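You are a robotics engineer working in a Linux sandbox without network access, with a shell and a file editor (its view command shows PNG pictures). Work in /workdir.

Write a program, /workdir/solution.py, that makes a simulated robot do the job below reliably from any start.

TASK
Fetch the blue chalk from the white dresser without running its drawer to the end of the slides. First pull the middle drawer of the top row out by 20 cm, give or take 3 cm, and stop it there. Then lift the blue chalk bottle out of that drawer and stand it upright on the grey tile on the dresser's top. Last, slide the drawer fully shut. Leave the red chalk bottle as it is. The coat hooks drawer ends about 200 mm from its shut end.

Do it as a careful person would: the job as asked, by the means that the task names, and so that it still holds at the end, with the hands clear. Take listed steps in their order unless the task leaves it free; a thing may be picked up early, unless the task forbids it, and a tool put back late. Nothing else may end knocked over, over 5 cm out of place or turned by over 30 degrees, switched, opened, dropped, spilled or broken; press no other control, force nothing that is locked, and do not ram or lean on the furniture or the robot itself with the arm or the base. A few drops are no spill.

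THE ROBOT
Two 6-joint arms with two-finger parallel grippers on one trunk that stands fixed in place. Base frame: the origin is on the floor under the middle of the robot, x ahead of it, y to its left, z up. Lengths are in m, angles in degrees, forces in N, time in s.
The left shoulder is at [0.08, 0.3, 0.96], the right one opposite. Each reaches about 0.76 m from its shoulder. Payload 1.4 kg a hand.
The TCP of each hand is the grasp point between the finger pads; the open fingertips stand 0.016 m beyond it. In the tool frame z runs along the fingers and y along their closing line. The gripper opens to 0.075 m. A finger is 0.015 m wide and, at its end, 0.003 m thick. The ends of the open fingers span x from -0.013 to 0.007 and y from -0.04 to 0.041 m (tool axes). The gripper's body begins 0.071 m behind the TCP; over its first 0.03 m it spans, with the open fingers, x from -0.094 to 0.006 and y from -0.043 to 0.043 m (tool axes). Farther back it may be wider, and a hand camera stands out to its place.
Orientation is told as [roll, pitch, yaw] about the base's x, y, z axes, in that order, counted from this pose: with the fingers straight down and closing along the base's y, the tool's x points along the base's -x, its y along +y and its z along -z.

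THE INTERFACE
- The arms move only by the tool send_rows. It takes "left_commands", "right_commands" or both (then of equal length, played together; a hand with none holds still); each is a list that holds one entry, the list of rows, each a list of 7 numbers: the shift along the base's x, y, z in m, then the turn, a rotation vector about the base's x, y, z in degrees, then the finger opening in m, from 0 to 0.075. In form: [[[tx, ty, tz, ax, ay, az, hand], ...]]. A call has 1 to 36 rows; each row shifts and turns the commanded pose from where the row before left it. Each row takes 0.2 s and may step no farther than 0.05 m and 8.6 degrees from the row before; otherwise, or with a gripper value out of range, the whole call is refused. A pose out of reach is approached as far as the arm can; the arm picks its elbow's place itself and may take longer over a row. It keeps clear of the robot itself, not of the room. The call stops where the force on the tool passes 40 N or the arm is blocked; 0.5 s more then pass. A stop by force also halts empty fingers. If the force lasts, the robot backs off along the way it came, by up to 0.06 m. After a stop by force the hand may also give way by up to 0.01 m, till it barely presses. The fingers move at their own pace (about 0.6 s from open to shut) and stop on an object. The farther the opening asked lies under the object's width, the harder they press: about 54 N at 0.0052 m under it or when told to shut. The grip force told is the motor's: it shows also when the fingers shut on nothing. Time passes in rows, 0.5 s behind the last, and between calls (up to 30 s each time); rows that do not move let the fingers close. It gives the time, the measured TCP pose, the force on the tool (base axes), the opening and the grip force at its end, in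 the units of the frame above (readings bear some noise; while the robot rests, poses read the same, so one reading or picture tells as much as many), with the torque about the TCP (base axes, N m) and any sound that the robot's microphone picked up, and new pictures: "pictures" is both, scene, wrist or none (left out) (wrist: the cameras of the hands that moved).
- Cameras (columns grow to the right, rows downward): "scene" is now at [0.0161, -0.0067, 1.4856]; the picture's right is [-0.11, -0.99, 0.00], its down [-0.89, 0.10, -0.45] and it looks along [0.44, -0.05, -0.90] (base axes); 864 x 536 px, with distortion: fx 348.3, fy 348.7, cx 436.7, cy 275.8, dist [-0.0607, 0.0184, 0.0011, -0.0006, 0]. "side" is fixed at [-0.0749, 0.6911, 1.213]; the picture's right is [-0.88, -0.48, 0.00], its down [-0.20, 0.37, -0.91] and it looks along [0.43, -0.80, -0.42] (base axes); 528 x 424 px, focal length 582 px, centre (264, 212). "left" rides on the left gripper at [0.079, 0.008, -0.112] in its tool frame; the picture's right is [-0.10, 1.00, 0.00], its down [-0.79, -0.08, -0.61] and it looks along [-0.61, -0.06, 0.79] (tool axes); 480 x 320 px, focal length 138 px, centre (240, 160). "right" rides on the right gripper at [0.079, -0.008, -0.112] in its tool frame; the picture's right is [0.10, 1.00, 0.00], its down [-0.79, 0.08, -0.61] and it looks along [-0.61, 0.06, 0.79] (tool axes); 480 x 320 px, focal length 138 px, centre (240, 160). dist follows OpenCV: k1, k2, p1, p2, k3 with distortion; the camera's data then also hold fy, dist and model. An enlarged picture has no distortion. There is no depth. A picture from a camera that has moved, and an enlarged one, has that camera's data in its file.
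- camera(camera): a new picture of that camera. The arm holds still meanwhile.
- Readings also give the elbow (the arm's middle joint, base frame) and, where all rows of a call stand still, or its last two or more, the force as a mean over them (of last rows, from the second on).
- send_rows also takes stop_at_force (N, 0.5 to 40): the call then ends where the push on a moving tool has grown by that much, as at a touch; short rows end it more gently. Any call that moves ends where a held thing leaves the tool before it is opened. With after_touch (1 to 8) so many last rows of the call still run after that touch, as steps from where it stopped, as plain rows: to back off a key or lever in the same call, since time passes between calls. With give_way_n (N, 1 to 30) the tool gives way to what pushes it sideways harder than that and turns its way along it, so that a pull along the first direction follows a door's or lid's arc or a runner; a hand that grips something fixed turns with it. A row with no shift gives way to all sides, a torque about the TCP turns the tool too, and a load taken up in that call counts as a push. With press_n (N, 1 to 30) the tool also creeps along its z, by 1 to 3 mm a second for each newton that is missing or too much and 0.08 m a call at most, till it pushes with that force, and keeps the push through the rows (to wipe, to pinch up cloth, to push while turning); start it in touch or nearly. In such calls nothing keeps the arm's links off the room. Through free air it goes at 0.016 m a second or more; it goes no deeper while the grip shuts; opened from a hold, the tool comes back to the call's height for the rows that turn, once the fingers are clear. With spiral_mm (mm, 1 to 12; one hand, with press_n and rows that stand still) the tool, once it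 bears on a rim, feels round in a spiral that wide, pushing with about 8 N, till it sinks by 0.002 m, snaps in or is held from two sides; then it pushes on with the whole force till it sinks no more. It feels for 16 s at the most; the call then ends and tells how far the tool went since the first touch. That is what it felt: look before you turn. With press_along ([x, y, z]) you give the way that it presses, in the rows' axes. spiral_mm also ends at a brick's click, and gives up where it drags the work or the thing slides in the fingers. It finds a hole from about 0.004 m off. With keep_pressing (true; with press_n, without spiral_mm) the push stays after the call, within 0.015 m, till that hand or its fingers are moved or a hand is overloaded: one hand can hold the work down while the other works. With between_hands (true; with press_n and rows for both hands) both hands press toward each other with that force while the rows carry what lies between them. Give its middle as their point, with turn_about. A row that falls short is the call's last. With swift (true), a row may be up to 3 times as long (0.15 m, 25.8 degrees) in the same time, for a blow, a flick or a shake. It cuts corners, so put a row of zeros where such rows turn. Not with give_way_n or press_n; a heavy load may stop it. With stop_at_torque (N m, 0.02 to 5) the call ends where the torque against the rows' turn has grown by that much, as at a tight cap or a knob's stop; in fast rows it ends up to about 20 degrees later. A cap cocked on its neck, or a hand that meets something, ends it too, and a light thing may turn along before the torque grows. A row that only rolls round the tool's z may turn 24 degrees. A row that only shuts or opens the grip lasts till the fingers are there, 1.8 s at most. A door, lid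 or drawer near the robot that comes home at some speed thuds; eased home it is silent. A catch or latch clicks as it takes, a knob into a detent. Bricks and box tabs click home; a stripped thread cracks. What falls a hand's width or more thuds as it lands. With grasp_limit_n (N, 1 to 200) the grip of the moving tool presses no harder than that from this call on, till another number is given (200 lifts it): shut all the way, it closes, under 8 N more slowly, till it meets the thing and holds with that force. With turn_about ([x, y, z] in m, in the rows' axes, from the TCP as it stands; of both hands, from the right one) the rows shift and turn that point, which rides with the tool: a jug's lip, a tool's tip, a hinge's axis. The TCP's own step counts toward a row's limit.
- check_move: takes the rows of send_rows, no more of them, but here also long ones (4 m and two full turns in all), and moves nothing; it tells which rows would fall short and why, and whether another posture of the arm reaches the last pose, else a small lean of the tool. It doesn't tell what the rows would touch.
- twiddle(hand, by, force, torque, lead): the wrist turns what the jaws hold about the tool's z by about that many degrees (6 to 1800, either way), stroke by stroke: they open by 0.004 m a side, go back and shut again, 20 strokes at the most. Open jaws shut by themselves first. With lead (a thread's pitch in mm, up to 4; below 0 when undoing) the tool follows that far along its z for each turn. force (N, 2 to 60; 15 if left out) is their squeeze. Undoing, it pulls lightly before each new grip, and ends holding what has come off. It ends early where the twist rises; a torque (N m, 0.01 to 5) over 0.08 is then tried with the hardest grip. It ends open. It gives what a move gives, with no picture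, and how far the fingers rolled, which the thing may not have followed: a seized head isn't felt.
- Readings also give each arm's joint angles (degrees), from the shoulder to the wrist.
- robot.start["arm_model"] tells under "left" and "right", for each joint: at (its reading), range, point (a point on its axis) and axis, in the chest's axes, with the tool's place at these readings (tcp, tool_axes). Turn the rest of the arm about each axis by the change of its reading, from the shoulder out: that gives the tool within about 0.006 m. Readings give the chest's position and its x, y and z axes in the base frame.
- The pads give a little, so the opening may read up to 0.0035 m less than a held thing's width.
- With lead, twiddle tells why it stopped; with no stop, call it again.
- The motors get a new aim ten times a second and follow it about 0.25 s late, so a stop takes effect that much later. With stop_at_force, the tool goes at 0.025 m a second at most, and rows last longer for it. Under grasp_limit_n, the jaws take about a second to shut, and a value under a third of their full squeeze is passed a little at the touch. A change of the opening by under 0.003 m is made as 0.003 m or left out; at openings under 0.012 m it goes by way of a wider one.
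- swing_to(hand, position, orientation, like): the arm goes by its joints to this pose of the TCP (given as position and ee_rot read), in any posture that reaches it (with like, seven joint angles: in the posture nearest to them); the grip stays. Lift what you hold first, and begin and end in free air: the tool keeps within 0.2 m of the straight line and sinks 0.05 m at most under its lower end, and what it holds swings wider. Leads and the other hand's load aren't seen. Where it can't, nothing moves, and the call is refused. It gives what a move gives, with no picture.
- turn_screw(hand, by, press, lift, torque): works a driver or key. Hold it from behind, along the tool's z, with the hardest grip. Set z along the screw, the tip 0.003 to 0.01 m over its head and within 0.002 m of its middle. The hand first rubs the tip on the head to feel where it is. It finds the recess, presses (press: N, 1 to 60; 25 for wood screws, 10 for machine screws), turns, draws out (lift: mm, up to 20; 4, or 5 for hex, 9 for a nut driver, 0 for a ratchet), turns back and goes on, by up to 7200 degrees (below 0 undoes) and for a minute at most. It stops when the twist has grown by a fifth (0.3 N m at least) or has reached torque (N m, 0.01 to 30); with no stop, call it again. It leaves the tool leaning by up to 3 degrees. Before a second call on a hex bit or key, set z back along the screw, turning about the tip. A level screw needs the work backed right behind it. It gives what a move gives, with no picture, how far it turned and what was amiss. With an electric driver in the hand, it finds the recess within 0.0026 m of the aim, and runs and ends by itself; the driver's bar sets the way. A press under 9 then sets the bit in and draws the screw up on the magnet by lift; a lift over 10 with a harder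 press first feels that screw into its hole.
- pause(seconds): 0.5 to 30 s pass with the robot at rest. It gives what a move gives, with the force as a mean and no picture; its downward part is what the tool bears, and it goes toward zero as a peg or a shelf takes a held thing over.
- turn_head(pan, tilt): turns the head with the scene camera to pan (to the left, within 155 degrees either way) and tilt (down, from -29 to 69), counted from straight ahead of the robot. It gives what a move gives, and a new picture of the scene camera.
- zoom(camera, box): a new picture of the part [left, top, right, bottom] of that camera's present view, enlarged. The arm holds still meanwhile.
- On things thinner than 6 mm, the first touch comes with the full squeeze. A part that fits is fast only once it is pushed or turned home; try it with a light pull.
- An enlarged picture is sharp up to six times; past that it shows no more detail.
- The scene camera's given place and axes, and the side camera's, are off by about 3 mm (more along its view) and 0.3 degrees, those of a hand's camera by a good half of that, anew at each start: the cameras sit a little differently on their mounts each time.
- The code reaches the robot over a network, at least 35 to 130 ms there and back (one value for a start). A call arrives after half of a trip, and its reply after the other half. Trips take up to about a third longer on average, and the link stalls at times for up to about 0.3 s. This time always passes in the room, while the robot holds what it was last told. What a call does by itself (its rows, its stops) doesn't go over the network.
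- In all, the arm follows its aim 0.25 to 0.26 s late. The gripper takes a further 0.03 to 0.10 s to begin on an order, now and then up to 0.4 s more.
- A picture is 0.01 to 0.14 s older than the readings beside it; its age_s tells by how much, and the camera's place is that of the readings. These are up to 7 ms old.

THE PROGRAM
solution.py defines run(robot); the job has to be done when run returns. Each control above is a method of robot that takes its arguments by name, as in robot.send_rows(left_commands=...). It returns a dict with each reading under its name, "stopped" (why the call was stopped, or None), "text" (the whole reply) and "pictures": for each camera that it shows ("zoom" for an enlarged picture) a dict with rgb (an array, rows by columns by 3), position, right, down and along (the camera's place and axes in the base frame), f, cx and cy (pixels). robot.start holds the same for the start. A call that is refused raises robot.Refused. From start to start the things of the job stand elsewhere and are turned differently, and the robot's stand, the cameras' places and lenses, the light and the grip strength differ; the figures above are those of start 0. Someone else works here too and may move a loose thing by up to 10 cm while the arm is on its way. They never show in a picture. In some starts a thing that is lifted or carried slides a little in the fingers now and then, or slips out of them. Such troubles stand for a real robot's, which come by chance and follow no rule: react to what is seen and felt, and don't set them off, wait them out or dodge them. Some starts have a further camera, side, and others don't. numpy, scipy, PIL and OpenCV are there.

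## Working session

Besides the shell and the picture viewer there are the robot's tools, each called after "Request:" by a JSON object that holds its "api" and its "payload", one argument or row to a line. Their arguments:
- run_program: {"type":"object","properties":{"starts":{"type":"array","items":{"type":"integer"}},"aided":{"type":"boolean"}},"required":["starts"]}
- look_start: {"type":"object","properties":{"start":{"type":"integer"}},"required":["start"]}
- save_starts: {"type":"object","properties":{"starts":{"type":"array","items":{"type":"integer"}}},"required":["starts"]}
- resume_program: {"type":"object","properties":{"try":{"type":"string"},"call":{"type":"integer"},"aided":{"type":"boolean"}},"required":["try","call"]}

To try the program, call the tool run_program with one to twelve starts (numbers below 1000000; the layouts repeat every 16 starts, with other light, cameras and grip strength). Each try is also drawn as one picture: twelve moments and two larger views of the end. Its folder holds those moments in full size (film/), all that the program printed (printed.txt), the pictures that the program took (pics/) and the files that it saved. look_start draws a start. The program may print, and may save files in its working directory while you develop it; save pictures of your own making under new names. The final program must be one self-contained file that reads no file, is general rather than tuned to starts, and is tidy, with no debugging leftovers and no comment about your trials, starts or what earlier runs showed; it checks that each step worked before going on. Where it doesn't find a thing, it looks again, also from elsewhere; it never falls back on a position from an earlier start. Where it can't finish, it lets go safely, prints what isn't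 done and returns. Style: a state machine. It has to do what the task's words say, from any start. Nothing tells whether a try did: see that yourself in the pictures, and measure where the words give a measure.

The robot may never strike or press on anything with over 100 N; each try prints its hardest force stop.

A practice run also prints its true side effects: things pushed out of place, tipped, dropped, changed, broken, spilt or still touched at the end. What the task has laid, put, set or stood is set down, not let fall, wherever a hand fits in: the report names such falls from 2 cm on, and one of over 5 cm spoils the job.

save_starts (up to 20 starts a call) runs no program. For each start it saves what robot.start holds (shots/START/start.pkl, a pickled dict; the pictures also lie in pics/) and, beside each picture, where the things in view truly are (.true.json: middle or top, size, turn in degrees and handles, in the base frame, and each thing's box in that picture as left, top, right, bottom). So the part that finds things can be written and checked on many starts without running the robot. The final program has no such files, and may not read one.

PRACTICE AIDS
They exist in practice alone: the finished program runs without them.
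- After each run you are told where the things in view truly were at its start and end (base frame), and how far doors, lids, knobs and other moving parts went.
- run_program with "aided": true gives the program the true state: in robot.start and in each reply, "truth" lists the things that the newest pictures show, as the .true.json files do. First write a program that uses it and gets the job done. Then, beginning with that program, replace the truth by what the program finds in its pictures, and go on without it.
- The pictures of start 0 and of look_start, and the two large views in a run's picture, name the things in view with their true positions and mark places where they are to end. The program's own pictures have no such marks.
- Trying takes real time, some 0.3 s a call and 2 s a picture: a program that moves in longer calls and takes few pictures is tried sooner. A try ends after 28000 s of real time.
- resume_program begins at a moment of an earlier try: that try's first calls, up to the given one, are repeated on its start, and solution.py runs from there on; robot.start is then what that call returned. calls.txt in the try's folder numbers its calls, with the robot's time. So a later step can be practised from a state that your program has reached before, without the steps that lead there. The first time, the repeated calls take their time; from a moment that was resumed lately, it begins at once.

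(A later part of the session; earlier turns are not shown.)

```bash
cd /workdir && cat src/30_see.py
```

```text
# --------------------------------------------------------------------------- sight

class Lens:
    """The way from the room to a picture's pixels and back."""

    def __init__(self, picture):
        self.position = np.array(picture["position"], float)
        self.axes = np.array([picture["right"], picture["down"], picture["along"]], float)
        self.focal = np.array([picture["f"], picture.get("fy", picture["f"])], float)
        self.centre = np.array([picture["cx"], picture["cy"]], float)
        self.distortion = np.array(picture.get("dist", np.zeros(5)), float)
        self.size = np.array(np.shape(picture["rgb"])[1::-1])

    def pixels(self, points):
        q = (points - self.position) @ self.axes.T
        x, y = np.moveaxis(np.clip(q[..., :2] / np.maximum(q[..., 2:], 1e-3), -3, 3), -1, 0)
        k1, k2, p1, p2, k3 = self.distortion
        r2 = x * x + y * y
        scale = 1 + np.polyval([k3, k2, k1, 0], np.minimum(r2, 2.5)) + 2 * (p1 * y + p2 * x)
        return np.stack([x * scale + p2 * r2, y * scale + p1 * r2], axis=-1) * self.focal + self.centre

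    def rays(self, pixels):
        flat = (np.asarray(pixels, float) - self.centre) / self.focal
        flat = cv2.undistortPoints(flat.reshape(-1, 1, 2), np.eye(3), self.distortion).reshape(-1, 2)
        return unit(np.c_[flat, np.ones(len(flat))] @ self.axes)

    def at_height(self, rays, z):
        return self.position + rays * (z - self.position[2]) / np.minimum(rays[..., 2:], -1e-3)

    def hidden(self, points, balls):
        """Which points lie outside the picture or behind one of the spheres."""
        pixel = self.pixels(points)
        hidden = ((pixel < 0) | (pixel > self.size - 1)).any(axis=-1)
        rays, depth = unit(points - self.position), np.linalg.norm(points - self.position, axis=-1)
        for ball in balls:
            offset = ball[:3] - self.position
            along = rays @ offset
            hidden |= (along > 0) & (along < depth + ball[3]) & (offset @ offset - along ** 2 < ball[3] ** 2)
        return hidden


class View(Lens):
    """A picture, with its colours freed of the camera's cast."""

    def __init__(self, picture):
        super().__init__(picture)
        rgb = cv2.GaussianBlur(np.asarray(picture["rgb"], np.float32), (0, 0), 0.8)
        colour = np.log(rgb + 3)
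        colour -= colour[..., 1:2]
        neutral = (np.abs(colour[..., 0] - colour[..., 2]) < 0.2) & (rgb[..., 1] > 50)
        if neutral.mean() > 0.03:
            colour -= np.median(colour[neutral], axis=0)
        self.light = rgb.mean(axis=-1)
        self.warmth = colour[..., 0] - colour[..., 2]
        self.blueness = colour[..., 2]

    def wood(self):
        return (self.warmth > 0.2) & (self.warmth < 0.68)

    def brass(self):
        """How much each pixel looks like a thin yellow thing on a plain ground, from 0 to 1."""
        ground = cv2.morphologyEx(np.maximum(self.warmth, 0), cv2.MORPH_OPEN, np.ones((13, 13)))
        return np.clip((self.warmth - 2 * ground) / 0.5, 0, 1)

    def chalk_blue(self):
        """The patches of the bottle's deep blue, as rings of pixels."""
        blueness = self.blueness
        labels, count = ndimage.label(ndimage.binary_opening(blueness > np.maximum(-0.4 * self.warmth, 0.13), np.ones((3, 3))))
        index = np.arange(count + 1)
        peak = np.array(ndimage.maximum(ndimage.minimum_filter(blueness, 3), labels, index))
        cores = labels * (blueness > 0.45 * peak[labels])
        blue, cold = (ndimage.sum(image, cores, index) for image in (blueness, -self.warmth))
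        return outlines(((index > 0) & (peak > 0.22) & (blue > 0.46 * cold) & (blue < cold))[cores])[:20]

    def sample(self, image, points):
        """The image's values where the points appear; 0 outside the picture."""
        pixel = np.moveaxis(self.pixels(points), -1, 0)[::-1]
        return ndimage.map_coordinates(np.asarray(image, np.float32), pixel, order=1)


def outline_distance(position, rays, solids):
    """How far (in metres, at the solids) rays from a camera pass outside convex solids."""
    found = []
    for points in solids:
        sight = unit(points - position).mean(axis=0)
        frame = np.vstack([np.linalg.svd([sight])[2][1:], unit(sight)])
        corners, flat = (points - position) @ frame.T, rays @ frame.T
        depth = corners[:, 2].mean()
        corners, flat = (v[:, :2] / np.maximum(v[:, 2:], 1e-3) for v in (corners, flat))
        hull = corners[cv2.convexHull(corners.astype(np.float32), returnPoints=False).ravel()]
        normals = unit((np.roll(hull, -1, axis=0) - hull)[:, ::-1] * [1, -1] + 1e-12)
        found.append(depth * (flat @ normals.T - dot(hull, normals)).max(axis=1))
    return np.min(found, axis=0)


def fit_outline(view, pixels, solids, pivot, doubt):
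    """Shift and turn solids about a pivot till their outline runs through the pixels.

    doubt holds the expected size of the shift (m) and of the turn (radians) along each base axis.
    Pixels may lie inside the outline, where something covers a part, but hardly outside it.
    Returns the motion, as a shift and a matrix, and the share of the pixels that lie on the outline.
    """
    rays = view.rays(pixels[::len(pixels) // 150 + 1])
    doubt = np.asarray(doubt, float)
    grain = max(0.0007, np.linalg.norm(solids[0].mean(axis=0) - view.position) / view.focal[0])

    def motion(x):
        turn = turned(np.eye(3), x[3:] * doubt[3:])
        return pivot + x[:3] * doubt[:3] - turn @ pivot, turn

    def misses(x):
        shift, turn = motion(x)
        return outline_distance(view.position, rays, [shift + solid @ turn.T for solid in solids])

    def residuals(x, reach):
        miss = misses(x)
        soft = np.where(miss > 0, 3 * reach, reach)
        return np.r_[miss / np.hypot(1, miss / soft) / reach * np.sqrt(OUTLINE_WORTH / len(rays)), x]

    x = np.zeros(6)
    for reach in (12 * grain, 4 * grain, 1.5 * grain):
        x = least_squares(residuals, x, args=(reach,), diff_step=1e-3, xtol=1e-3, ftol=1e-4, max_nfev=25).x
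    return motion(x), np.mean(np.abs(misses(x)) < 2 * grain)


def outlines(mask):
    """The rings of pixels round a mask's patches, the largest first."""
    found = cv2.findContours(ndimage.binary_dilation(mask).astype(np.uint8), cv2.RETR_EXTERNAL, cv2.CHAIN_APPROX_NONE)[0]
    return [c[:, 0] for c in sorted(found, key=cv2.contourArea, reverse=True) if len(c) >= 16]


def find_dresser(view):
    """The dresser, from its three rows of three handles under a wooden top; None if not seen."""
    brass, wood = view.brass(), view.wood()
    column, row, along = grid([-1, 0, 1], [0, 1, 2], np.linspace(-POST_SIDE, POST_SIDE, 5))
    bars = np.c_[0 * row, column * COLUMN_PITCH + along, HANDLE_Z - row * ROW_PITCH]
    depth, side = grid(np.linspace(0.05, 0.45, 4), np.linspace(-0.95, 0.95, 20))
    top, wood_expected = np.c_[depth, side, TOP_Z + 0 * side], np.where(np.abs(side) < TOP_HALF, 1, -1)

    def seen(image, local, poses):
        inward, left = level(poses[:, 2:]), level(poses[:, 2:] + 90)
        points = (poses * [1, 1, 0])[:, None] + inward * local[:, :1] + left * local[:, 1:2] + UP * local[:, 2:]
        return view.sample(image, points)

    patches = outlines(brass > 0.4)[:80]
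    if not patches:
        return None
    places = view.at_height(view.rays([patch.mean(axis=0) for patch in patches]), HANDLE_Z)
    index, yaw = grid(range(len(places)), np.arange(-100, 101, 2))
    poses = np.c_[places[index.astype(int), :2], yaw]
    rating = seen(cv2.dilate(brass, np.ones((9, 9))), bars, poses).mean(axis=1)
    rating += 2 * (seen(wood, top, poses) * wood_expected).mean(axis=1)
    pose = poses[np.argmax(rating)]
    for step in (0.003, 0.001):
        poses = pose + step * np.column_stack(grid(*[range(-6, 7)] * 3)) * [1, 1, 150]
        hits = seen(cv2.GaussianBlur(brass, (0, 0), 1.0), bars, poses)
        pose, hits = poses[np.argmax(hits.sum(axis=1))], hits[np.argmax(hits.sum(axis=1))]
    handles = hits.reshape(3, 3, -1).mean(axis=-1) > 0.25
    return Room(pose * [1, 1, 0], pose[2]) if handles.sum() >= 5 and handles[1, 0] else None


def rough_opening(view, room):
    """How far the drawer stands out, by where its handle shows; None if it doesn't."""
    openings = np.arange(-0.012, 0.34, 0.003)
    shape = [(0, y, HANDLE_Z) for y in np.linspace(-POST_SIDE, POST_SIDE, 7)]
    shape += [(x, y, HANDLE_Z) for x in (0.012, 0.024) for y in (-POST_SIDE, POST_SIDE)]
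    hits = view.sample(view.brass(), room.world(shape) - room.inward * openings[:, None, None]).mean(axis=1)
    return openings[np.argmax(hits)] if hits.max() > 0.5 else None


def match_handle(view, room, opening, pivot, doubt):
    """The motion that takes the handle to where a close view shows it; None if it isn't seen."""
    middle = room.handle(opening)
    posts = [middle + room.left * side for side in (-POST_SIDE, POST_SIDE)]
    solids = [cylinder(post, post + room.inward * FRONT, POST_RADIUS) for post in posts]
    solids.append(cylinder(middle - room.left * BAR_HALF, middle + room.left * BAR_HALF, BAR_RADIUS))
    for patch in outlines(view.warmth > 0.5)[:8]:
        if np.percentile(outline_distance(view.position, view.rays(patch), solids), 90) < 0.035:
            motion, share = fit_outline(view, patch, solids, pivot, doubt)
            if share > 0.7 and np.ptp(view.rays(patch) @ room.left) * np.linalg.norm(middle - view.position) > 0.06:
                return motion
    return None


def survey_top(view, room, covers):
    """Map what stands on the top; returns the tile, or None. Spheres in covers may hide parts."""
    shape = np.round((-2 * MAP_LOW * [0, 1] + [TOP_BACK - TOP_EDGE, 0]) / MAP_CELL).astype(int) + 1
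    cells = MAP_LOW + MAP_CELL * np.moveaxis(np.indices(shape), 0, -1)
    points = room.world(np.dstack([cells, np.full(shape, TILE_Z)]))
    shown = ~view.hidden(points, covers)
    wood = shown & (view.sample(view.wood(), points) > 0.5)
    light, warmth = view.sample(view.light, points), view.sample(view.warmth, points)
    wood_light = ndimage.gaussian_filter(light * wood, 20) / np.maximum(ndimage.gaussian_filter(1.0 * wood, 20), 1e-6)
    grey = shown & (np.abs(warmth) < 0.2) & (light > 0.3 * wood_light) & (light < TILE_SHADE * wood_light)
    tile = match_tile(grey, shown & ~grey, wood, points, room)

    standing = shown & ~(wood & (warmth > 0.68 * np.median(warmth[wood] if wood.any() else 0)))
    if tile is not None:
        standing &= tile.margin(points) < -0.012
    standing[:5], standing[-8:], standing[:, :5], standing[:, -5:] = False, False, False, False
    standing = ndimage.binary_closing(ndimage.binary_opening(standing, np.ones((3, 3))), np.ones((7, 7)))
    room.note_clutter(ndimage.binary_opening(standing, np.ones((7, 7))), shown)
    return tile


def match_tile(grey, other, wood, points, room):
    """The square of the tile's size that is most grey inside, with most wood around it."""
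    reach = int((TILE_HALF + 0.012) * np.sqrt(2) / MAP_CELL) + 1
    offsets = MAP_CELL * np.dstack([*np.indices((2 * reach + 1,) * 2) - reach, np.zeros((2 * reach + 1,) * 2)])

    def total(mask, stencil):
        return cv2.filter2D(np.float32(mask), -1, np.float32(stencil), borderType=cv2.BORDER_CONSTANT)

    best, best_rating = None, 0.3
    for yaw in np.arange(0, 90, 3.0):
        margin = Tile(np.zeros(3), yaw).margin(offsets)
        inside, around = margin > 0, (margin <= 0) & (margin > -0.012)
        rating = (total(1.0 * grey - 2.0 * other, inside) + total(1.0 * wood - 2.0 * grey, around)) / (margin > -0.012).sum()
        cell = np.unravel_index(np.argmax(rating), rating.shape)
        if rating[cell] > best_rating:
            best, best_rating = Tile(points[cell], room.yaw + yaw), rating[cell]
    return best


def hull_of(patches):
    """Evenly spaced pixels on the convex hull of some patches."""
    corners = cv2.convexHull(np.vstack(patches))[:, 0]
    corners = np.vstack([corners, corners[:1]])
    run = np.r_[0, np.cumsum(np.linalg.norm(np.diff(corners, axis=0), axis=1))]
    return np.column_stack([np.interp(np.linspace(0, run[-1], 120), run, column) for column in corners.T])


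def blue_edges(view, bottle, reach):
    """The pixels within reach (m) of a bottle's outline at which the blue falls off most steeply."""
    ring = hull_of([view.pixels(bottle.body()).astype(np.float32)])
    outward = unit(np.gradient(ring, axis=0)[:, ::-1] * [1, -1])
    reach *= view.focal[0] / np.linalg.norm(bottle.at(BOTTLE_BODY / 2) - view.position)
    lines = ring[:, None] + outward[:, None] * np.arange(-reach - 1, reach + 1, 0.5)[:, None]
    profiles = ndimage.map_coordinates(view.blueness, lines.T[::-1], order=1, mode="nearest").T
    fall = -ndimage.gaussian_filter(profiles, (0.7, 2), order=(0, 1), mode="nearest")
    return lines[np.arange(len(ring)), fall.argmax(axis=1)][fall.max(axis=1) > 0.015]


def match_bottle(view, bottle, pivot, doubt):
    """The motion that takes the bottle to where it shows, near its place; None if it isn't seen there."""
    patches = [patch for patch in view.chalk_blue()
               if np.percentile(outline_distance(view.position, view.rays(patch), [bottle.body()]), 80) < 0.03]
    patches = [patch for patch in patches if cv2.contourArea(patch) > 0.1 * cv2.contourArea(patches[0])]
    if not patches:
        return None
    motion, share = fit_outline(view, hull_of(patches), [bottle.body()], pivot, doubt)
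    for reach in (0.01, 0.006, 0.003):
        edges = blue_edges(view, bottle.in_base(*motion), reach)
        if len(edges) < 40:
            return None
        motion, share = fit_outline(view, edges, [bottle.body()], pivot, doubt)
    return motion if share > 0.6 else None


def blue_over(view, room, floor):
    """The blue patches that are seen in the drawer or on the top, as floor says."""
    return [patch for patch in view.chalk_blue() if sees_floor(view, room, floor, view.rays([patch.mean(axis=0)]))[0]]


def sees_floor(view, room, floor, rays):
    """Which rays go into the open drawer or over the top, as floor says."""
    if floor > FLOOR_Z:
        inward, side, _ = room.local(view.at_height(rays, TOP_Z)).T
        return (inward > TOP_EDGE - 0.01) & (np.abs(side) < 1.3 * TOP_HALF)
    inward, side, _ = room.local(view.at_height(rays, FRONT_TOP)).T
    return (inward > FRONT + 0.005 - room.opening) & (inward < TOP_EDGE) & (np.abs(side) < COLUMN_PITCH / 2)


def find_bottle(view, room, floor):
    """The blue bottle, standing or lying on the floor at this height; None if it isn't seen."""
    patches = blue_over(view, room, floor)
    if not patches:
        return None
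    places = view.at_height(view.rays([patch.mean(axis=0) for patch in patches]), floor + BOTTLE_RADIUS)
    sights = unit(places - view.position)
    apart = np.linalg.norm(sights - sights[0], axis=1) * np.linalg.norm(places[0] - view.position)
    hull = hull_of([patch for patch, distance in zip(patches, apart) if distance < BOTTLE_BODY])
    rays = view.rays(hull)

    rim = view.at_height(rays, floor + BOTTLE_BODY)
    away = unit((rim.mean(axis=0) - view.position) * [1, 1, 0])
    far = rim[rim @ away > (rim @ away).max() - 0.01].mean(axis=0)
    guesses = [Bottle(far - 0.85 * BOTTLE_RADIUS * away - BOTTLE_BODY * UP, UP)]
    flat = view.at_height(rays, floor + BOTTLE_RADIUS)
    middle = flat.mean(axis=0)
    length = np.linalg.svd(flat - middle)[2][0]
    guesses += [Bottle(middle + axis * (((flat - middle) @ axis).max() - BOTTLE_BODY - 0.005), axis) for axis in (length, -length)]

    white = (np.abs(view.warmth) < 0.25) & (view.light > 0.5 * np.median(view.light))
    best, best_rating = None, 0.85
    for guess in guesses:
        doubt = [0.03, 0.03, 1e-4, 1e-4, 1e-4, 1e-4 if guess.upright() else 0.4]
        motion, share = fit_outline(view, hull, [guess.body()], guess.at(BOTTLE_BODY), doubt)
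        bottle = guess.in_base(*motion)
        nozzle = np.vstack([cylinder(*bottle.at(np.array([0.126, 0.134])), 0.007), cylinder(*bottle.at(np.array([0.14, 0.15])), 0.002)])
        shown = sees_floor(view, room, floor, unit(nozzle - view.position))
        rating = share + 0.6 * np.where(shown, view.sample(white, nozzle), 0.4).mean() + 0.1 * bottle.upright()
        if rating > best_rating:
            best, best_rating = bottle, rating
    return best
```

```bash
cd /workdir && cat src/40_body.py
```

```text
# --------------------------------------------------------------------------- the robot

class Trouble(Exception):
    """A step cannot be carried out as planned."""


class Hand:
    """One arm: what it reads, what it was told to hold, and how far it truly is from its reading."""

    def __init__(self, robot, name):
        self.robot, self.name, self.reading = robot, name, robot.start
        self.side = 1 if name == "left" else -1
        self.arm = Arm(robot.start["arm_model"][name], np.array(robot.start["chest position"], float))
        self.grip, self.aim = WIDE_OPEN, self.read()
        self.error = np.zeros(3), np.eye(3)

    def read(self):
        turn = Rotation.from_euler("xyz", self.reading[self.name + "_ee_rot"], degrees=True)
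        return np.array(self.reading[self.name + "_position"], float), turn.as_matrix() @ TOOL_AT_ZERO

    def pose(self):
        p, axes = self.read()
        return p + axes @ self.error[0], axes @ self.error[1]

    def wrist(self):
        p, axes = self.pose()
        return p + axes @ self.arm.wrist_in_tool

    def correct(self, shift, turn):
        """Take in that the hand is truly where this motion takes it."""
        (p, axes), (read_p, read_axes) = self.pose(), self.read()
        self.error = (shift + turn @ p - read_p) @ read_axes, read_axes.T @ turn @ axes

    def forget_error(self):
        self.error = np.zeros(3), np.eye(3)

    def lag(self):
        return self.aim[0] - self.read()[0]

    def width(self):
        return self.reading[self.name + "_width"]

    def force(self):
        return np.array(self.reading[self.name + "_force"], float)

    def spheres(self):
        """Spheres (x, y, z, radius) over the arm as it stands, from its base to its fingertips."""
        p, axes = self.pose()
        _, centres, radii = self.arm.solve(p, axes)
        balls = hand_spheres(self.width())
        upper_arm = np.c_[np.linspace(centres[-1], self.arm.base, 6), np.full(6, 0.06)]
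        return np.vstack([np.c_[centres, radii], upper_arm, np.c_[p + balls[:, :3] @ axes.T, balls[:, 3]]])

    def send(self, rows, **options):
        """Play rows; tells whether they ran to their end."""
        self.reading = self.robot.send_rows(**{self.name + "_commands": [rows]}, **options)
        self.grip = rows[-1][6]
        return not self.reading["stopped"] and "out of reach" not in self.reading["text"]

    def set_grip(self, opening, **options):
        self.send([[0, 0, 0, 0, 0, 0, opening]], **options)

    def rows(self, p, axes, step):
        """Rows that lead the aim along poses, starting and ending gently."""
        p, axes = np.vstack([self.aim[0], p]), np.concatenate([[self.aim[1]], axes])
        count = int(np.ceil(path_run(p, axes)[-1] / step)) + 2
        pace = np.minimum(np.minimum(np.arange(1, count + 1), np.arange(count, 0, -1)), 3)
        p, axes = resample(p, axes, np.r_[0, np.cumsum(pace)] / pace.sum())
        return np.c_[np.diff(p, axis=0), np.degrees(turn_between(axes[:-1], axes[1:])), np.full(count, self.grip)]

    def can_aim(self, p, axes):
        """Whether the robot itself finds the straight way to this aim within reach."""
        rows = self.rows([p], [axes], 0.03)
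        return "fall short" not in self.robot.check_move(**{self.name + "_commands": [rows.tolist()]})["text"]

    def follow(self, p, axes, step):
        """Lead the aim along poses; tells whether it got to the last one."""
        rows = self.rows(p, axes, step)
        for part in np.array_split(rows, int(np.ceil(len(rows) / 36))):
            if not self.send(part.tolist()):
                self.aim = self.read()
                return False
        self.aim = p[-1], axes[-1]
        return True

    def glide(self, p, axes, step):
        return self.follow([p], [axes], step)

    def nudge(self, shift, step):
        return self.glide(self.aim[0] + shift, self.aim[1], step)

    def steer(self, p, axes, step):
        """Lead the tool along poses, aiming off by as much as it is now off its aim."""
        now_p, now_axes = self.pose()
        self.follow(p + self.aim[0] - now_p, turned(axes, turn_between(now_axes, self.aim[1])), step)
        if self.reading["stopped"]:
            raise Trouble(f"the {self.name} arm was stopped: {self.reading['stopped']}")
        most = MOST_LAG_LOADED if self.grip == 0 else MOST_LAG
        if max(np.linalg.norm(self.lag()), np.linalg.norm(self.pose()[0] - p[-1])) > most:
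            self.glide(*self.read(), 0.01)
            raise Trouble(f"the {self.name} hand is held back")

    def track(self, path, start=0, end=None):
        """Follow a path in stretches, the shorter and slower the less room there is."""
        run = path_run(path.p, path.axes)
        end = len(run) - 1 if end is None else end
        while start < end:
            stretch = np.clip(6 * np.minimum.accumulate(path.gap[start:end + 1]) - 0.03, 0.02, 0.3)
            count = max(1, np.sum(run[start:end + 1] - run[start] <= stretch) - 1)
            part = slice(start + 1, start + count + 1)
            self.steer(path.p[part], path.axes[part], np.clip(stretch[count] / 5, 0.008, 0.03))
            start += count

    def draw_back(self, shift):
        """Move straight on in short stretches, keeping to the line."""
        p, axes = self.pose()
        for share in (0.15, 0.35, 0.65, 1):
            self.steer(p[None] + share * shift, axes[None], 0.008)

    def settle(self, p, axes, within=0.002):
        """Bring the tool, in free air, to a pose nearby."""
        for _ in range(4):
            now_p, now_axes = self.pose()
            if np.linalg.norm(p - now_p) < within and np.linalg.norm(turn_between(now_axes, axes)) < np.radians(2):
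                break
            self.steer(p[None], axes[None], 0.008)

    def touch_down(self, farthest):
        """Sink till what is held bears on something; tells whether it did."""
        top = self.read()[0][2]
        free_lag, slow = self.lag()[2], 0
        while top - self.read()[0][2] < farthest:
            before = self.read()[0][2]
            if not self.nudge(-0.005 * UP, 0.005):
                return False
            slow = slow + 1 if before - self.read()[0][2] < 0.0025 else 0
            if slow == 0:
                free_lag = self.lag()[2]
            elif free_lag - self.lag()[2] > 0.008:
                return self.nudge(0.005 * UP, 0.005)
        return False


class Eyes:
    """The head's camera and those of the hands."""

    def __init__(self, robot, hands):
        self.robot, self.scene = robot, View(robot.start["pictures"]["scene"])
        self.mounts = {hand: (Lens(robot.start["pictures"][hand.name]), *hand.read()) for hand in hands}

    def turn(self, pan, tilt=57.0):
        self.scene = View(self.robot.turn_head(pan=float(pan), tilt=tilt)["pictures"]["scene"])
        return self.scene

    def look(self):
        self.scene = View(self.robot.camera(camera="scene")["pictures"]["scene"])
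        return self.scene

    def close_up(self, points, margin, hand=None):
        """An enlarged view of points, from the head or from a hand; None if they are out of sight.

        A hand's view is set where the hand truly is, as far as that is known.
        """
        around = (points[:, None] + margin * np.vstack([np.eye(3), -np.eye(3)])).reshape(-1, 3)
        lens = self.scene
        if hand:
            (lens, start_p, start_axes), (p, axes) = self.mounts[hand], hand.pose()
            around = start_p + (around - p) @ axes @ start_axes.T
        if lens.hidden(around, []).mean() > 0.7:
            return None
        pixels = np.clip(lens.pixels(around), 0, lens.size)
        half = lens.size * np.clip((np.ptp(pixels, axis=0) / lens.size).max(), 1 / 6, 1) / 2
        middle = np.clip((pixels.min(axis=0) + pixels.max(axis=0)) / 2, half, lens.size - half)
        box = [int(round(v)) for v in (*(middle - half), *(middle + half))]
        view = View(self.robot.zoom(camera=hand.name if hand else "scene", box=box)["pictures"]["zoom"])
        if hand:
            turn = axes @ hand.read()[1].T
            view.position, view.axes = p + turn @ (view.position - hand.read()[0]), view.axes @ turn.T
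        return view
```

```bash
cd /workdir && cat src/50_job.py
```

```text
# --------------------------------------------------------------------------- the job

class Job:
    """The state machine. Each state does one step, checks it and returns the next state."""

    def __init__(self, robot):
        self.robot = robot
        self.hands = [Hand(robot, name) for name in ("left", "right")]
        self.eyes = Eyes(robot, self.hands)
        self.room = self.planner = None
        self.bottle = None  # where it was last seen or stood
        self.held = None  # the bottle in the tool's frame, while it is carried
        self.hold = None  # the grip that a hand is at, or is about to reach
        self.failed_holds = []
        self.opened = self.delivered = self.shut = False
        self.visits = Counter()

    def run(self):
        state = self.find_dresser
        while state:
            self.visits[state] += 1
            if self.visits[state] > MOST_VISITS:
                print(f"Too many attempts at: {state.__name__}.")
                return self.give_up()
            try:
                state = state()
            except (Trouble, self.robot.Refused) as trouble:
                print(f"{state.__name__}: {trouble}")
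                state = self.recover

    # ---- states: the dresser and its drawer

    def find_dresser(self):
        """Find the dresser, draw the arms aside and measure where the shut handle is."""
        for hand in self.hands:
            p, axes = hand.read()
            hand.glide(hand.arm.base + 0.25 * unit((p - hand.arm.base) * [1, 1, 0]), axes, 0.03)
        self.room = find_dresser(self.eyes.scene)
        for pan in (0, 35, -35, 70, -70):
            self.room = self.room or find_dresser(self.eyes.turn(pan))
        if not self.room:
            raise Trouble("no dresser in sight")
        for hand in self.hands:
            self.park(hand)
        self.room = find_dresser(self.eyes.turn(bearing(self.room.origin))) or self.room
        self.room.origin = self.see_handle(0.0) * [1, 1, 0]
        return self.grip_handle

    def grip_handle(self):
        room = self.room
        bar = room.handle(room.opening)
        hands = sorted(self.hands, key=lambda h: np.linalg.norm(h.arm.base - bar) + 0.01 * h.side)
        holds = [self.handle_hold(hand, bar)[0] for hand in hands]
        hold, path = self.first_approach(holds, np.c_[room.bar(), np.full(9, BAR_RADIUS)], AROUND_BAR)
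        hand = hold.hand

        def locate():
            view = self.eyes.close_up(room.bar(), 0.035, hand)
            return view and match_handle(view, room, room.opening, hand.wrist(), HAND_DOUBT)

        self.home_in(hold, path, locate, (0.12, STANDOFF, 0.03))
        hand.set_grip(0.0, grasp_limit_n=200)
        if not BAR_RADIUS < hand.width() < 4 * BAR_RADIUS:
            raise Trouble("the fingers missed the handle")
        self.failed_holds = []
        return self.push_shut if self.delivered else self.pull_open

    def pull_open(self):
        """Slide the drawer to its mark; the fingers go steeper as the wrist nears the robot's plate."""
        hand, room = self.hold.hand, self.room
        marks = np.arange(OPEN_WISHED, OPEN_LEAST + 0.012, -0.002)
        mark = next((m for m in marks if self.handle_hold(hand, room.handle(m))[1] > 0.011), marks[-1])
        zero = room.opening + hand.read()[0] @ room.inward
        for _ in range(12):
            room.opening = zero - (hand.read()[0] + ARM_STRETCH * hand.force()) @ room.inward
            if abs(mark - room.opening) < 0.003:
                break
            aim = hand.aim[0] - room.inward * np.clip(mark - room.opening, -0.06, 0.06)
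            last_aim = hand.aim[0] - room.inward * min(mark - room.opening, 0.1)
            tilts = (t for t in np.arange(self.plate_tilt(hand, last_aim, 35), -5, -2)
                     if hand.can_aim(aim, bar_jaws(room.yaw, t, hand.side)))
            tilt = next(tilts, None)
            if tilt is None or not hand.glide(aim, bar_jaws(room.yaw, tilt, hand.side), 0.008) or hand.width() < BAR_RADIUS:
                break
        return self.leave_handle

    def push_shut(self):
        """Slide the drawer in, ease it home and press till it gives no further."""
        hand, room = self.hold.hand, self.room
        zero, stalls = room.opening + hand.read()[0] @ room.inward, 0
        for _ in range(40):
            before = room.opening
            stride = np.clip(room.opening - 0.025, 0.006, 0.04)
            axes = bar_jaws(room.yaw, self.plate_tilt(hand, hand.read()[0], 45), hand.side)
            if not hand.glide(hand.aim[0] + room.inward * stride, axes, 0.008 if stride > 0.01 else 0.004):
                break
            room.opening = zero - hand.read()[0] @ room.inward
            stalls = stalls + 1 if before - room.opening < 0.45 * stride and room.opening < 0.03 else 0
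            if stalls > self.visits[self.push_shut] + 1 or -hand.force() @ room.inward > MOST_PUSH:
                break
        room.opening = max(room.opening, 0.0)
        return self.leave_handle

    def leave_handle(self):
        """Stop pulling or pushing, then let go."""
        hand = self.hold.hand
        self.hold = self.handle_hold(hand, self.room.handle(self.room.opening))[0]
        hand.glide(hand.read()[0], self.hold.axes, 0.008)
        self.back_out()
        return self.check_drawer

    def check_drawer(self):
        room = self.room
        rough = rough_opening(self.eyes.look(), room)
        room.opening = (room.origin - self.see_handle(room.opening if rough is None else rough)) @ room.inward
        if self.delivered:
            self.shut = room.opening < SHUT_WITHIN
            return self.survey if self.shut else self.grip_handle
        self.opened = OPEN_LEAST <= room.opening <= OPEN_MOST
        return self.survey if self.opened else self.grip_handle

    # ---- states: the bottle

    def survey(self):
        """Look for the bottle, the tile and what stands near; decide what is left to do."""
        room = self.room
        self.eyes.look()
        self.bottle = self.see_bottle()
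        room.tile = self.see_tile(self.bottle)
        if room.tile is None:
            raise Trouble("the tile is not in sight")
        if self.bottle is None:
            return self.search_drawer
        wanted = BOTTLE_RADIUS if self.visits[self.set_down] < 3 else BOTTLE_RADIUS / 2
        self.delivered = self.bottle.upright() and self.bottle.foot[2] > TOP_Z and room.tile.margin(self.bottle.foot) > wanted
        if self.delivered:
            return self.finish if self.shut else self.grip_handle
        return self.grasp

    def search_drawer(self):
        raise Trouble("the blue bottle is not in sight")

    def grasp(self):
        room, bottle = self.room, self.bottle
        self.planner = Planner(self.hands, room)
        hold, path = self.first_approach(self.planner.grasps(bottle), bottle.spheres(), AROUND_BOTTLE)
        hand = hold.hand

        def locate():
            view = self.eyes.close_up(bottle.body(), 0.035, hand)
            return view and match_bottle(view, bottle, hand.wrist(), HAND_DOUBT)

        self.home_in(hold, path, locate, (0.18, 0.11, STANDOFF, 0.03))
        hand.set_grip(0.0, grasp_limit_n=BOTTLE_SQUEEZE)
        if abs(hand.width() - 2 * BOTTLE_RADIUS) > 0.007:
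            raise Trouble("the fingers missed the bottle")
        self.held, self.bottle, self.failed_holds = bottle.in_tool(*hand.pose()), None, []
        self.see_held()
        return self.carry

    def carry(self):
        """Take the bottle to just above the best place for it."""
        hand, held = self.hold.hand, self.held
        checker = self.checker(hand, load=held.spheres())
        p, axes = hand.pose()
        lifted = p + 0.012 * UP, axes
        for hold in self.planner.places(hand, held)[:12]:
            path = checker.route(lifted, checker.over(hold))
            if path:
                break
        else:
            raise Trouble("no way to a place for the bottle")
        hand.steer(lifted[0][None], axes[None], 0.006)
        hand.track(path)
        self.hold = hold
        return self.line_up

    def line_up(self):
        """Before the bottle goes down, see how it sits in the fingers and whether the tile is still there."""
        hand, room, held = self.hold.hand, self.room, self.held
        spot = held.in_base(self.hold.p, self.hold.axes).foot
        self.see_held()
        if spot[2] > FLOOR_Z + 0.1:
            self.eyes.look()
            tile = self.see_tile(self.held.in_base(*hand.pose()))
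            if tile and np.linalg.norm(tile.middle - room.tile.middle) > 0.02:
                room.tile = tile
                self.planner = Planner(self.hands, room)
                return self.carry
            expected = self.held.in_base(*hand.pose())
            motion = match_bottle(self.eyes.close_up(expected.body(), 0.035), expected, hand.wrist(), HAND_DOUBT)
            if motion:
                hand.correct(*motion)
        axes = turned(self.hold.axes, least_turn(self.hold.axes @ self.held.axis, UP))
        self.hold = self.hold._replace(p=spot - axes @ self.held.foot, axes=axes)
        return self.set_down

    def set_down(self):
        hand, p, axes, way = self.hold
        hand.settle(*self.checker(hand).over(self.hold), 0.004)
        hand.steer(p[None] + 0.018 * UP, axes[None], 0.006)
        hand.steer(p[None] + 0.012 * UP, axes[None], 0.006)
        if not hand.touch_down(0.05):
            raise Trouble("the bottle found no footing")
        hand.correct(UP * (p + axes @ self.held.foot - self.held.in_base(*hand.pose()).foot), np.eye(3))
        self.bottle = Bottle(self.held.in_base(*hand.pose()).foot, UP)
        self.held = None
        self.back_out()
        return self.survey

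    # ---- states: the end

    def recover(self):
        """After trouble: go on carrying a bottle that is still held; else clear the way and look again."""
        if self.room is None or self.visits[self.grip_handle] == 0:
            return self.find_dresser
        if self.held and self.hold.hand.width() > BOTTLE_RADIUS:
            return self.carry
        self.held = None
        if self.hold:
            self.failed_holds.append(self.hold)
            self.back_out()
        for hand in self.hands:
            self.park(hand)
        return self.check_drawer

    def finish(self):
        print("Done: the blue chalk stands on the tile and the drawer is shut.")

    def give_up(self):
        print("Not done.")

    # ---- looking

    def see_handle(self, opening):
        view = self.eyes.close_up(self.room.bar(opening), 0.06)
        middle = self.room.handle(opening)
        motion = view and match_handle(view, self.room, opening, middle, [0.03, 0.03] + [1e-4] * 4)
        if motion is None:
            raise Trouble("the handle is not in sight")
        return motion[0] + motion[1] @ middle

    def see_tile(self, bottle):
        covers = [hand.spheres() for hand in self.hands] + ([bottle.spheres()] if bottle else [])
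        return survey_top(self.eyes.scene, self.room, np.vstack(covers) + [0, 0, 0, 0.02])

    def see_bottle(self):
        """The bottle, from close views of the places where it may be; None if the head doesn't see it."""
        room, scene = self.room, self.eyes.scene
        depth, side = grid([FRONT - room.opening, TOP_EDGE], [-INSIDE_HALF, INSIDE_HALF])
        places = [(FLOOR_Z, room.world(np.c_[depth, side, FRONT_TOP + 0 * side]), 0.01)] * (not self.shut)
        places += [(TOP_Z, scene.at_height(scene.rays([patch.mean(axis=0)]), TOP_Z + 0.06), 0.13)
                   for patch in blue_over(scene, room, TOP_Z)[:4]]
        if self.bottle and self.bottle.foot[2] > FLOOR_Z + 0.1:
            places.insert(0, (TOP_Z, self.bottle.body(), 0.08))
        for floor, points, margin in places:
            view = self.eyes.close_up(points, margin)
            bottle = view and find_bottle(view, room, floor)
            if bottle and floor == TOP_Z and room.tile and room.tile.margin(bottle.foot) > 0:
                return find_bottle(view, room, TILE_Z) or bottle
            if bottle:
                return bottle
        return None

    def see_held(self):
        """Measure how the bottle sits between the pads."""
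        hand = self.hold.hand
        expected = self.held.in_base(*hand.pose())
        view = self.eyes.close_up(expected.body(), 0.02, hand)
        motion = view and match_bottle(view, expected, hand.pose()[0], [0.008] * 3 + [0.08] * 3)
        if motion:
            seen = expected.in_base(*motion).in_tool(*hand.pose())
            self.held = Bottle(seen.foot * [1, 0, 1], unit(seen.axis * [1, 0, 1]))

    # ---- moving

    def checker(self, hand, things=None, load=None):
        others = [other.spheres() for other in self.hands if other is not hand] + ([] if things is None else [things])
        return Checker(hand.arm, self.room, hand.grip if load is None else hand.width(), np.vstack(others), load)

    def plate_tilt(self, hand, p, most):
        """The largest tilt of the fingers on the handle that keeps hand and wrist off the robot's plate."""
        tilts = np.arange(most, -5, -1.0)
        _, centres, radii = self.checker(hand).spheres(p, bar_jaws(self.room.yaw, tilts, hand.side))
        clear = (box_distance(*np.moveaxis(centres, -1, 0), *PLATE_BOX) - radii).min(axis=1) > 0.004
        return tilts[np.argmax(clear)] if clear.any() else tilts[-1]

    def handle_hold(self, hand, bar):
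        """The hold on the handle, were it here, that has most room between plate and drawer; and that room."""
        room = copy(self.room)
        room.opening = (room.origin - bar) @ room.inward
        tilts = np.arange(35, 9, -1.0)
        axes, ways = bar_jaws(room.yaw, tilts, hand.side), -leaning(room.yaw, tilts - 6)
        on_way = bar + np.multiply.outer(np.linspace(0, STANDOFF, 5), ways)
        gap = Checker(hand.arm, room, AROUND_BAR).margins(on_way, np.repeat([axes], 5, axis=0))[1].min(axis=0)
        best = np.argmax(np.minimum(gap, 0.012))
        return Hold(hand, bar + 0.002 * axes[best, :, 2], axes[best], ways[best]), gap[best]

    def first_approach(self, holds, thing, opening):
        """The first hold that hasn't failed and that a path leads to, past the thing's spheres; and that path."""
        fresh = [hold for hold in holds if not any(alike(hold, failed) for failed in self.failed_holds)]
        for hold in fresh[:10] + holds[:10]:
            hand, before = hold.hand, (hold.p + STANDOFF * hold.way, hold.axes)
            if hand.arm.solve(hold.p, hold.axes)[0] < 0:
                continue
            if hand.grip != opening:
                hand.set_grip(opening)
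            route = self.checker(hand, thing).route(hand.pose(), before)
            if route:
                last = self.checker(hand).straight(before, (hold.p, hold.axes))
                return hold, Path(*(np.concatenate(parts) for parts in zip(route, last)))
        raise Trouble("no clear way for the hand")

    def home_in(self, hold, path, locate, distances):
        """Follow a path to a hold; at these distances from it, locate tells where the thing shows."""
        hand, run, at = hold.hand, path_run(path.p, path.axes), 0
        for distance in distances:
            stop = np.searchsorted(run, run[-1] - distance - 1e-4)
            self.hold = hold if distance < STANDOFF else None
            hand.track(path, at, stop)
            at, motion = stop, locate()
            if motion is None and distance == STANDOFF:
                raise Trouble("the thing is not where it was")
            if motion:
                shift, turn = motion
                hand.correct(-shift @ turn, turn.T)
                if np.linalg.norm(hand.error[0]) > MOST_OFF:
                    hand.forget_error()
                    raise Trouble("the thing has been moved")
            hand.settle(path.p[at], path.axes[at], 0.002 + 0.03 * distance)
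        hand.track(path, at)
        hand.settle(hold.p, hold.axes, 0.003)

    def back_out(self):
        """Open the fingers, leave the hold the way that it was reached, and park."""
        (hand, _, _, way), self.hold = self.hold, None
        hand.set_grip(AROUND_BAR if hand.width() < AROUND_BAR + 0.005 else AROUND_BOTTLE)
        hand.draw_back(STANDOFF * way)
        self.park(hand)

    def park(self, hand):
        """Put the hand beside the robot, where it hides nothing."""
        azimuth = hand.side * np.clip(hand.side * self.room.yaw + 40, 25, 100)
        goal = hand.arm.base + 0.24 * level(azimuth), level_jaws(azimuth, 10.0)
        if np.linalg.norm(hand.pose()[0] - goal[0]) > 0.04:
            things = [np.c_[self.room.bar(), np.full(9, BAR_RADIUS)]] + ([self.bottle.spheres()] if self.bottle else [])
            path = self.checker(hand, np.vstack(things)).route(hand.pose(), goal)
            if path is None:
                raise Trouble("no clear way back")
            hand.track(path)
        hand.forget_error()


def run(robot):
    Job(robot).run()
```

```bash
cd /workdir; cat dev/mk.sh dev/none.py dev/harness.py dev/ed.py dev/data.py; ls dev runs
```

```text
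#!/bin/bash
cd /workdir; if [ -z "$1" ]; then cat src/*.py > solution.py; else cat src/*.py dev/harness.py "$@" > solution.py; fi; python3 -c "import ast;ast.parse(open('solution.py').read())"



# ---- dev harness
import pickle, time, functools
np.set_printoptions(precision=4, suppress=True, linewidth=220)
class Logged:
    def __init__(s, robot):
        s._r = robot; s.start = robot.start; s.Refused = robot.Refused; s.log = [('start', {}, robot.start)]; s.f = open('log.txt', 'w'); s.job=None; s.truth={}
    def note(s, *a):
        print(*a, file=s.f, flush=True)
    def __getattr__(s, name):
        fn = getattr(s._r, name)
        def call(**k):
            r = fn(**k); s.log.append((name, k, r))
            for t in r.get('truth') or []:
                s.truth[t['name']+str(t.get('colour',''))]=t
            if name == 'send_rows':
                for h in ('left', 'right'):
                    if h + '_commands' in k:
                        rows = np.array(k[h + '_commands'][0]); lag=''
                        if s.job:
                            H=[x for x in s.job.hands if x.name==h][0]; lag=((H.aim[0]+rows[:,:3].sum(0)-r[h+'_position'])*1000).round(0)
                        extra = [l for l in r['text'].split('\n') if not l.startswith(('t:', 'left_', 'right_', 'chest', 'head', 'left joints', 'right joints'))]
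                        s.note(f"  [{len(s.log)-1}] t{r['t']} {h[0]} n{len(rows)} d{(rows[:,:3].sum(0)*1000).round(0)} a{rows[:,3:6].sum(0).round(0)} g{rows[-1,6]:.3f} ->", r[h + '_position'], r[h + '_ee_rot'], 'lag',lag, 'F', r[h + '_force'], 'w', r[h + '_width'], r[h + '_grip_force'], r['stopped'] or '', extra or '')
            elif name!='check_move' or 'short' in r['text']: s.note(f"  [{len(s.log)-1}] {name}", k if name != 'check_move' else r['text'])
            return r
        return call
    def save(s):
        pickle.dump(s.log, open('log.pkl', 'wb'))
def fmt(o,room=None):
    if isinstance(o,Bottle): return f"B{o.foot.round(4)}{o.axis.round(3)}"
    if isinstance(o,Tile): return f"T{o.middle.round(4)}"
    if isinstance(o,Hold):
        z=o.axes[:,2]; y=o.axes[:,1]
        return f"H {o.hand.name} {o.p.round(3)} az{(np.degrees(np.arctan2(y[1],y[0]))+90)%360-180:.0f} t{np.degrees(np.arctan2(-o.axes[2,0],-z[2])):.0f} way{np.degrees(np.arccos(o.way[2])):.0f}"
    if isinstance(o,tuple): return '('+', '.join(fmt(x) for x in o)+')'
    if isinstance(o,(Path,View)): return ''
    return str(o)
def run(robot):
    robot=Logged(robot); job=Job(robot); robot.job=job; G=globals(); fits=[]
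    def wrap(owner,name,state=False):
        fn=getattr(owner,name) if owner is not None else G[name]
        @functools.wraps(fn)
        def w(*a,**k):
            if state: robot.note('STATE',name,f'cpu{time.process_time():.0f}')
            try: r=fn(*a,**k)
            except Trouble as e:
                robot.note('TROUBLE',name,e); raise
            errs=[((h.error[0]*1000).round(1),np.degrees(Rotation.from_matrix(h.error[1]).as_rotvec()).round(1)) for h in job.hands if h.error[0].any()]
            if state: robot.note('  END',name,'opening',job.room and round(job.room.opening,4),'bottle',fmt(job.bottle),'held',fmt(job.held),'hold',fmt(job.hold),fmt(job.room and job.room.tile),'err',errs)
            elif name=='correct': robot.note('  ERR',errs)
            else:
                if name=='match_bottle': bs=(a[1],r and a[1].in_base(*r))
                elif name=='find_bottle': bs=(None,r)
                else: bs=(None,None)
                robot.note('  SEE',name,fmt(bs) if 'bottle' in name else fmt(r) if name=='survey_top' else r and (r[0]+r[1]@a[1].handle(a[2]),np.degrees(Rotation.from_matrix(r[1]).as_rotvec()).round(1)))
                fits.append((len(robot.log)-1,name,a[0].position,a[0].axes,[x and (x.foot,x.axis) for x in bs]))
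            return r
        if owner is None: G[name]=w
        else: setattr(owner,name,w)
    for n in 'find_dresser grip_handle pull_open push_shut leave_handle check_drawer survey search_drawer grasp carry line_up set_down recover finish give_up'.split():
        if hasattr(Job,n): wrap(Job,n,True)
    for n in 'match_handle match_bottle find_bottle survey_top'.split(): wrap(None,n)
    wrap(Hand,'correct')
    try: (G['go'](robot,job) if 'go' in G else job.run())
    finally: robot.save(); pickle.dump(fits,open('fits.pkl','wb'))
def sub(f,a,b):
    f='/workdir/'+f; s=open(f).read(); assert s.count(a)>=1,(f,a); open(f,'w').write(s.replace(a,b))
def cut(f,a,b,new):
    f='/workdir/'+f; s=open(f).read(); i=s.index(a); j=s.index(b,i) if b else len(s); open(f,'w').write(s[:i]+new+s[j:])
H,G,P,S,B,J=['src/'+x+'.py' for x in '00_head 10_geom 20_plan 30_see 40_body 50_job'.split()]
import pickle,glob,numpy as np,sys,cv2
sys.path.insert(0,'/workdir/dev')
def src(*names):
    g={}
    exec(''.join(open(f).read() for f in sorted(glob.glob('/workdir/src/*.py'))),g); return g
def log(run,s): return pickle.load(open(f'/workdir/runs/{run:03d}_start{s}/log.pkl','rb'))
def pics(L): return [(i,n,k,c,p,r.get('truth')) for i,(n,k,r) in enumerate(L) for c,p in (r.get('pictures') or {}).items()]
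S8=[0,1,3,4,5,6,7,8,9,10,11,12]
np.set_printoptions(precision=3,suppress=True,linewidth=200)
dev:
a.png
b.png
base.py
c1.py
data.py
ed.py
gm.py
h1.py
h2.py
harness.py
kin.py
m0.png
m1.png
m2.png
m3.png
mk.sh
mont.py
none.py
ov.py
p1.py
p2.py
p3.py
p4.py
p5.py
p6.py
p7.py
p8.py
p9.py
pr.py
pr2.py
q1.py
q2.py
src_old
t1.py
t2.py
t3.py
t4.py
t5.py
w0.png
w10.png

runs:
002_start2
003_start0
003_start10
003_start2
003_start7
004_start7
005_start10
005_start6
006_start13
007_start12
008_start0
008_start1
008_start10
008_start11
008_start12
008_start3
008_start4
008_start5
008_start6
008_start7
008_start8
008_start9
009_start0
010_start0
011_start0
012_start0
013_start0
```

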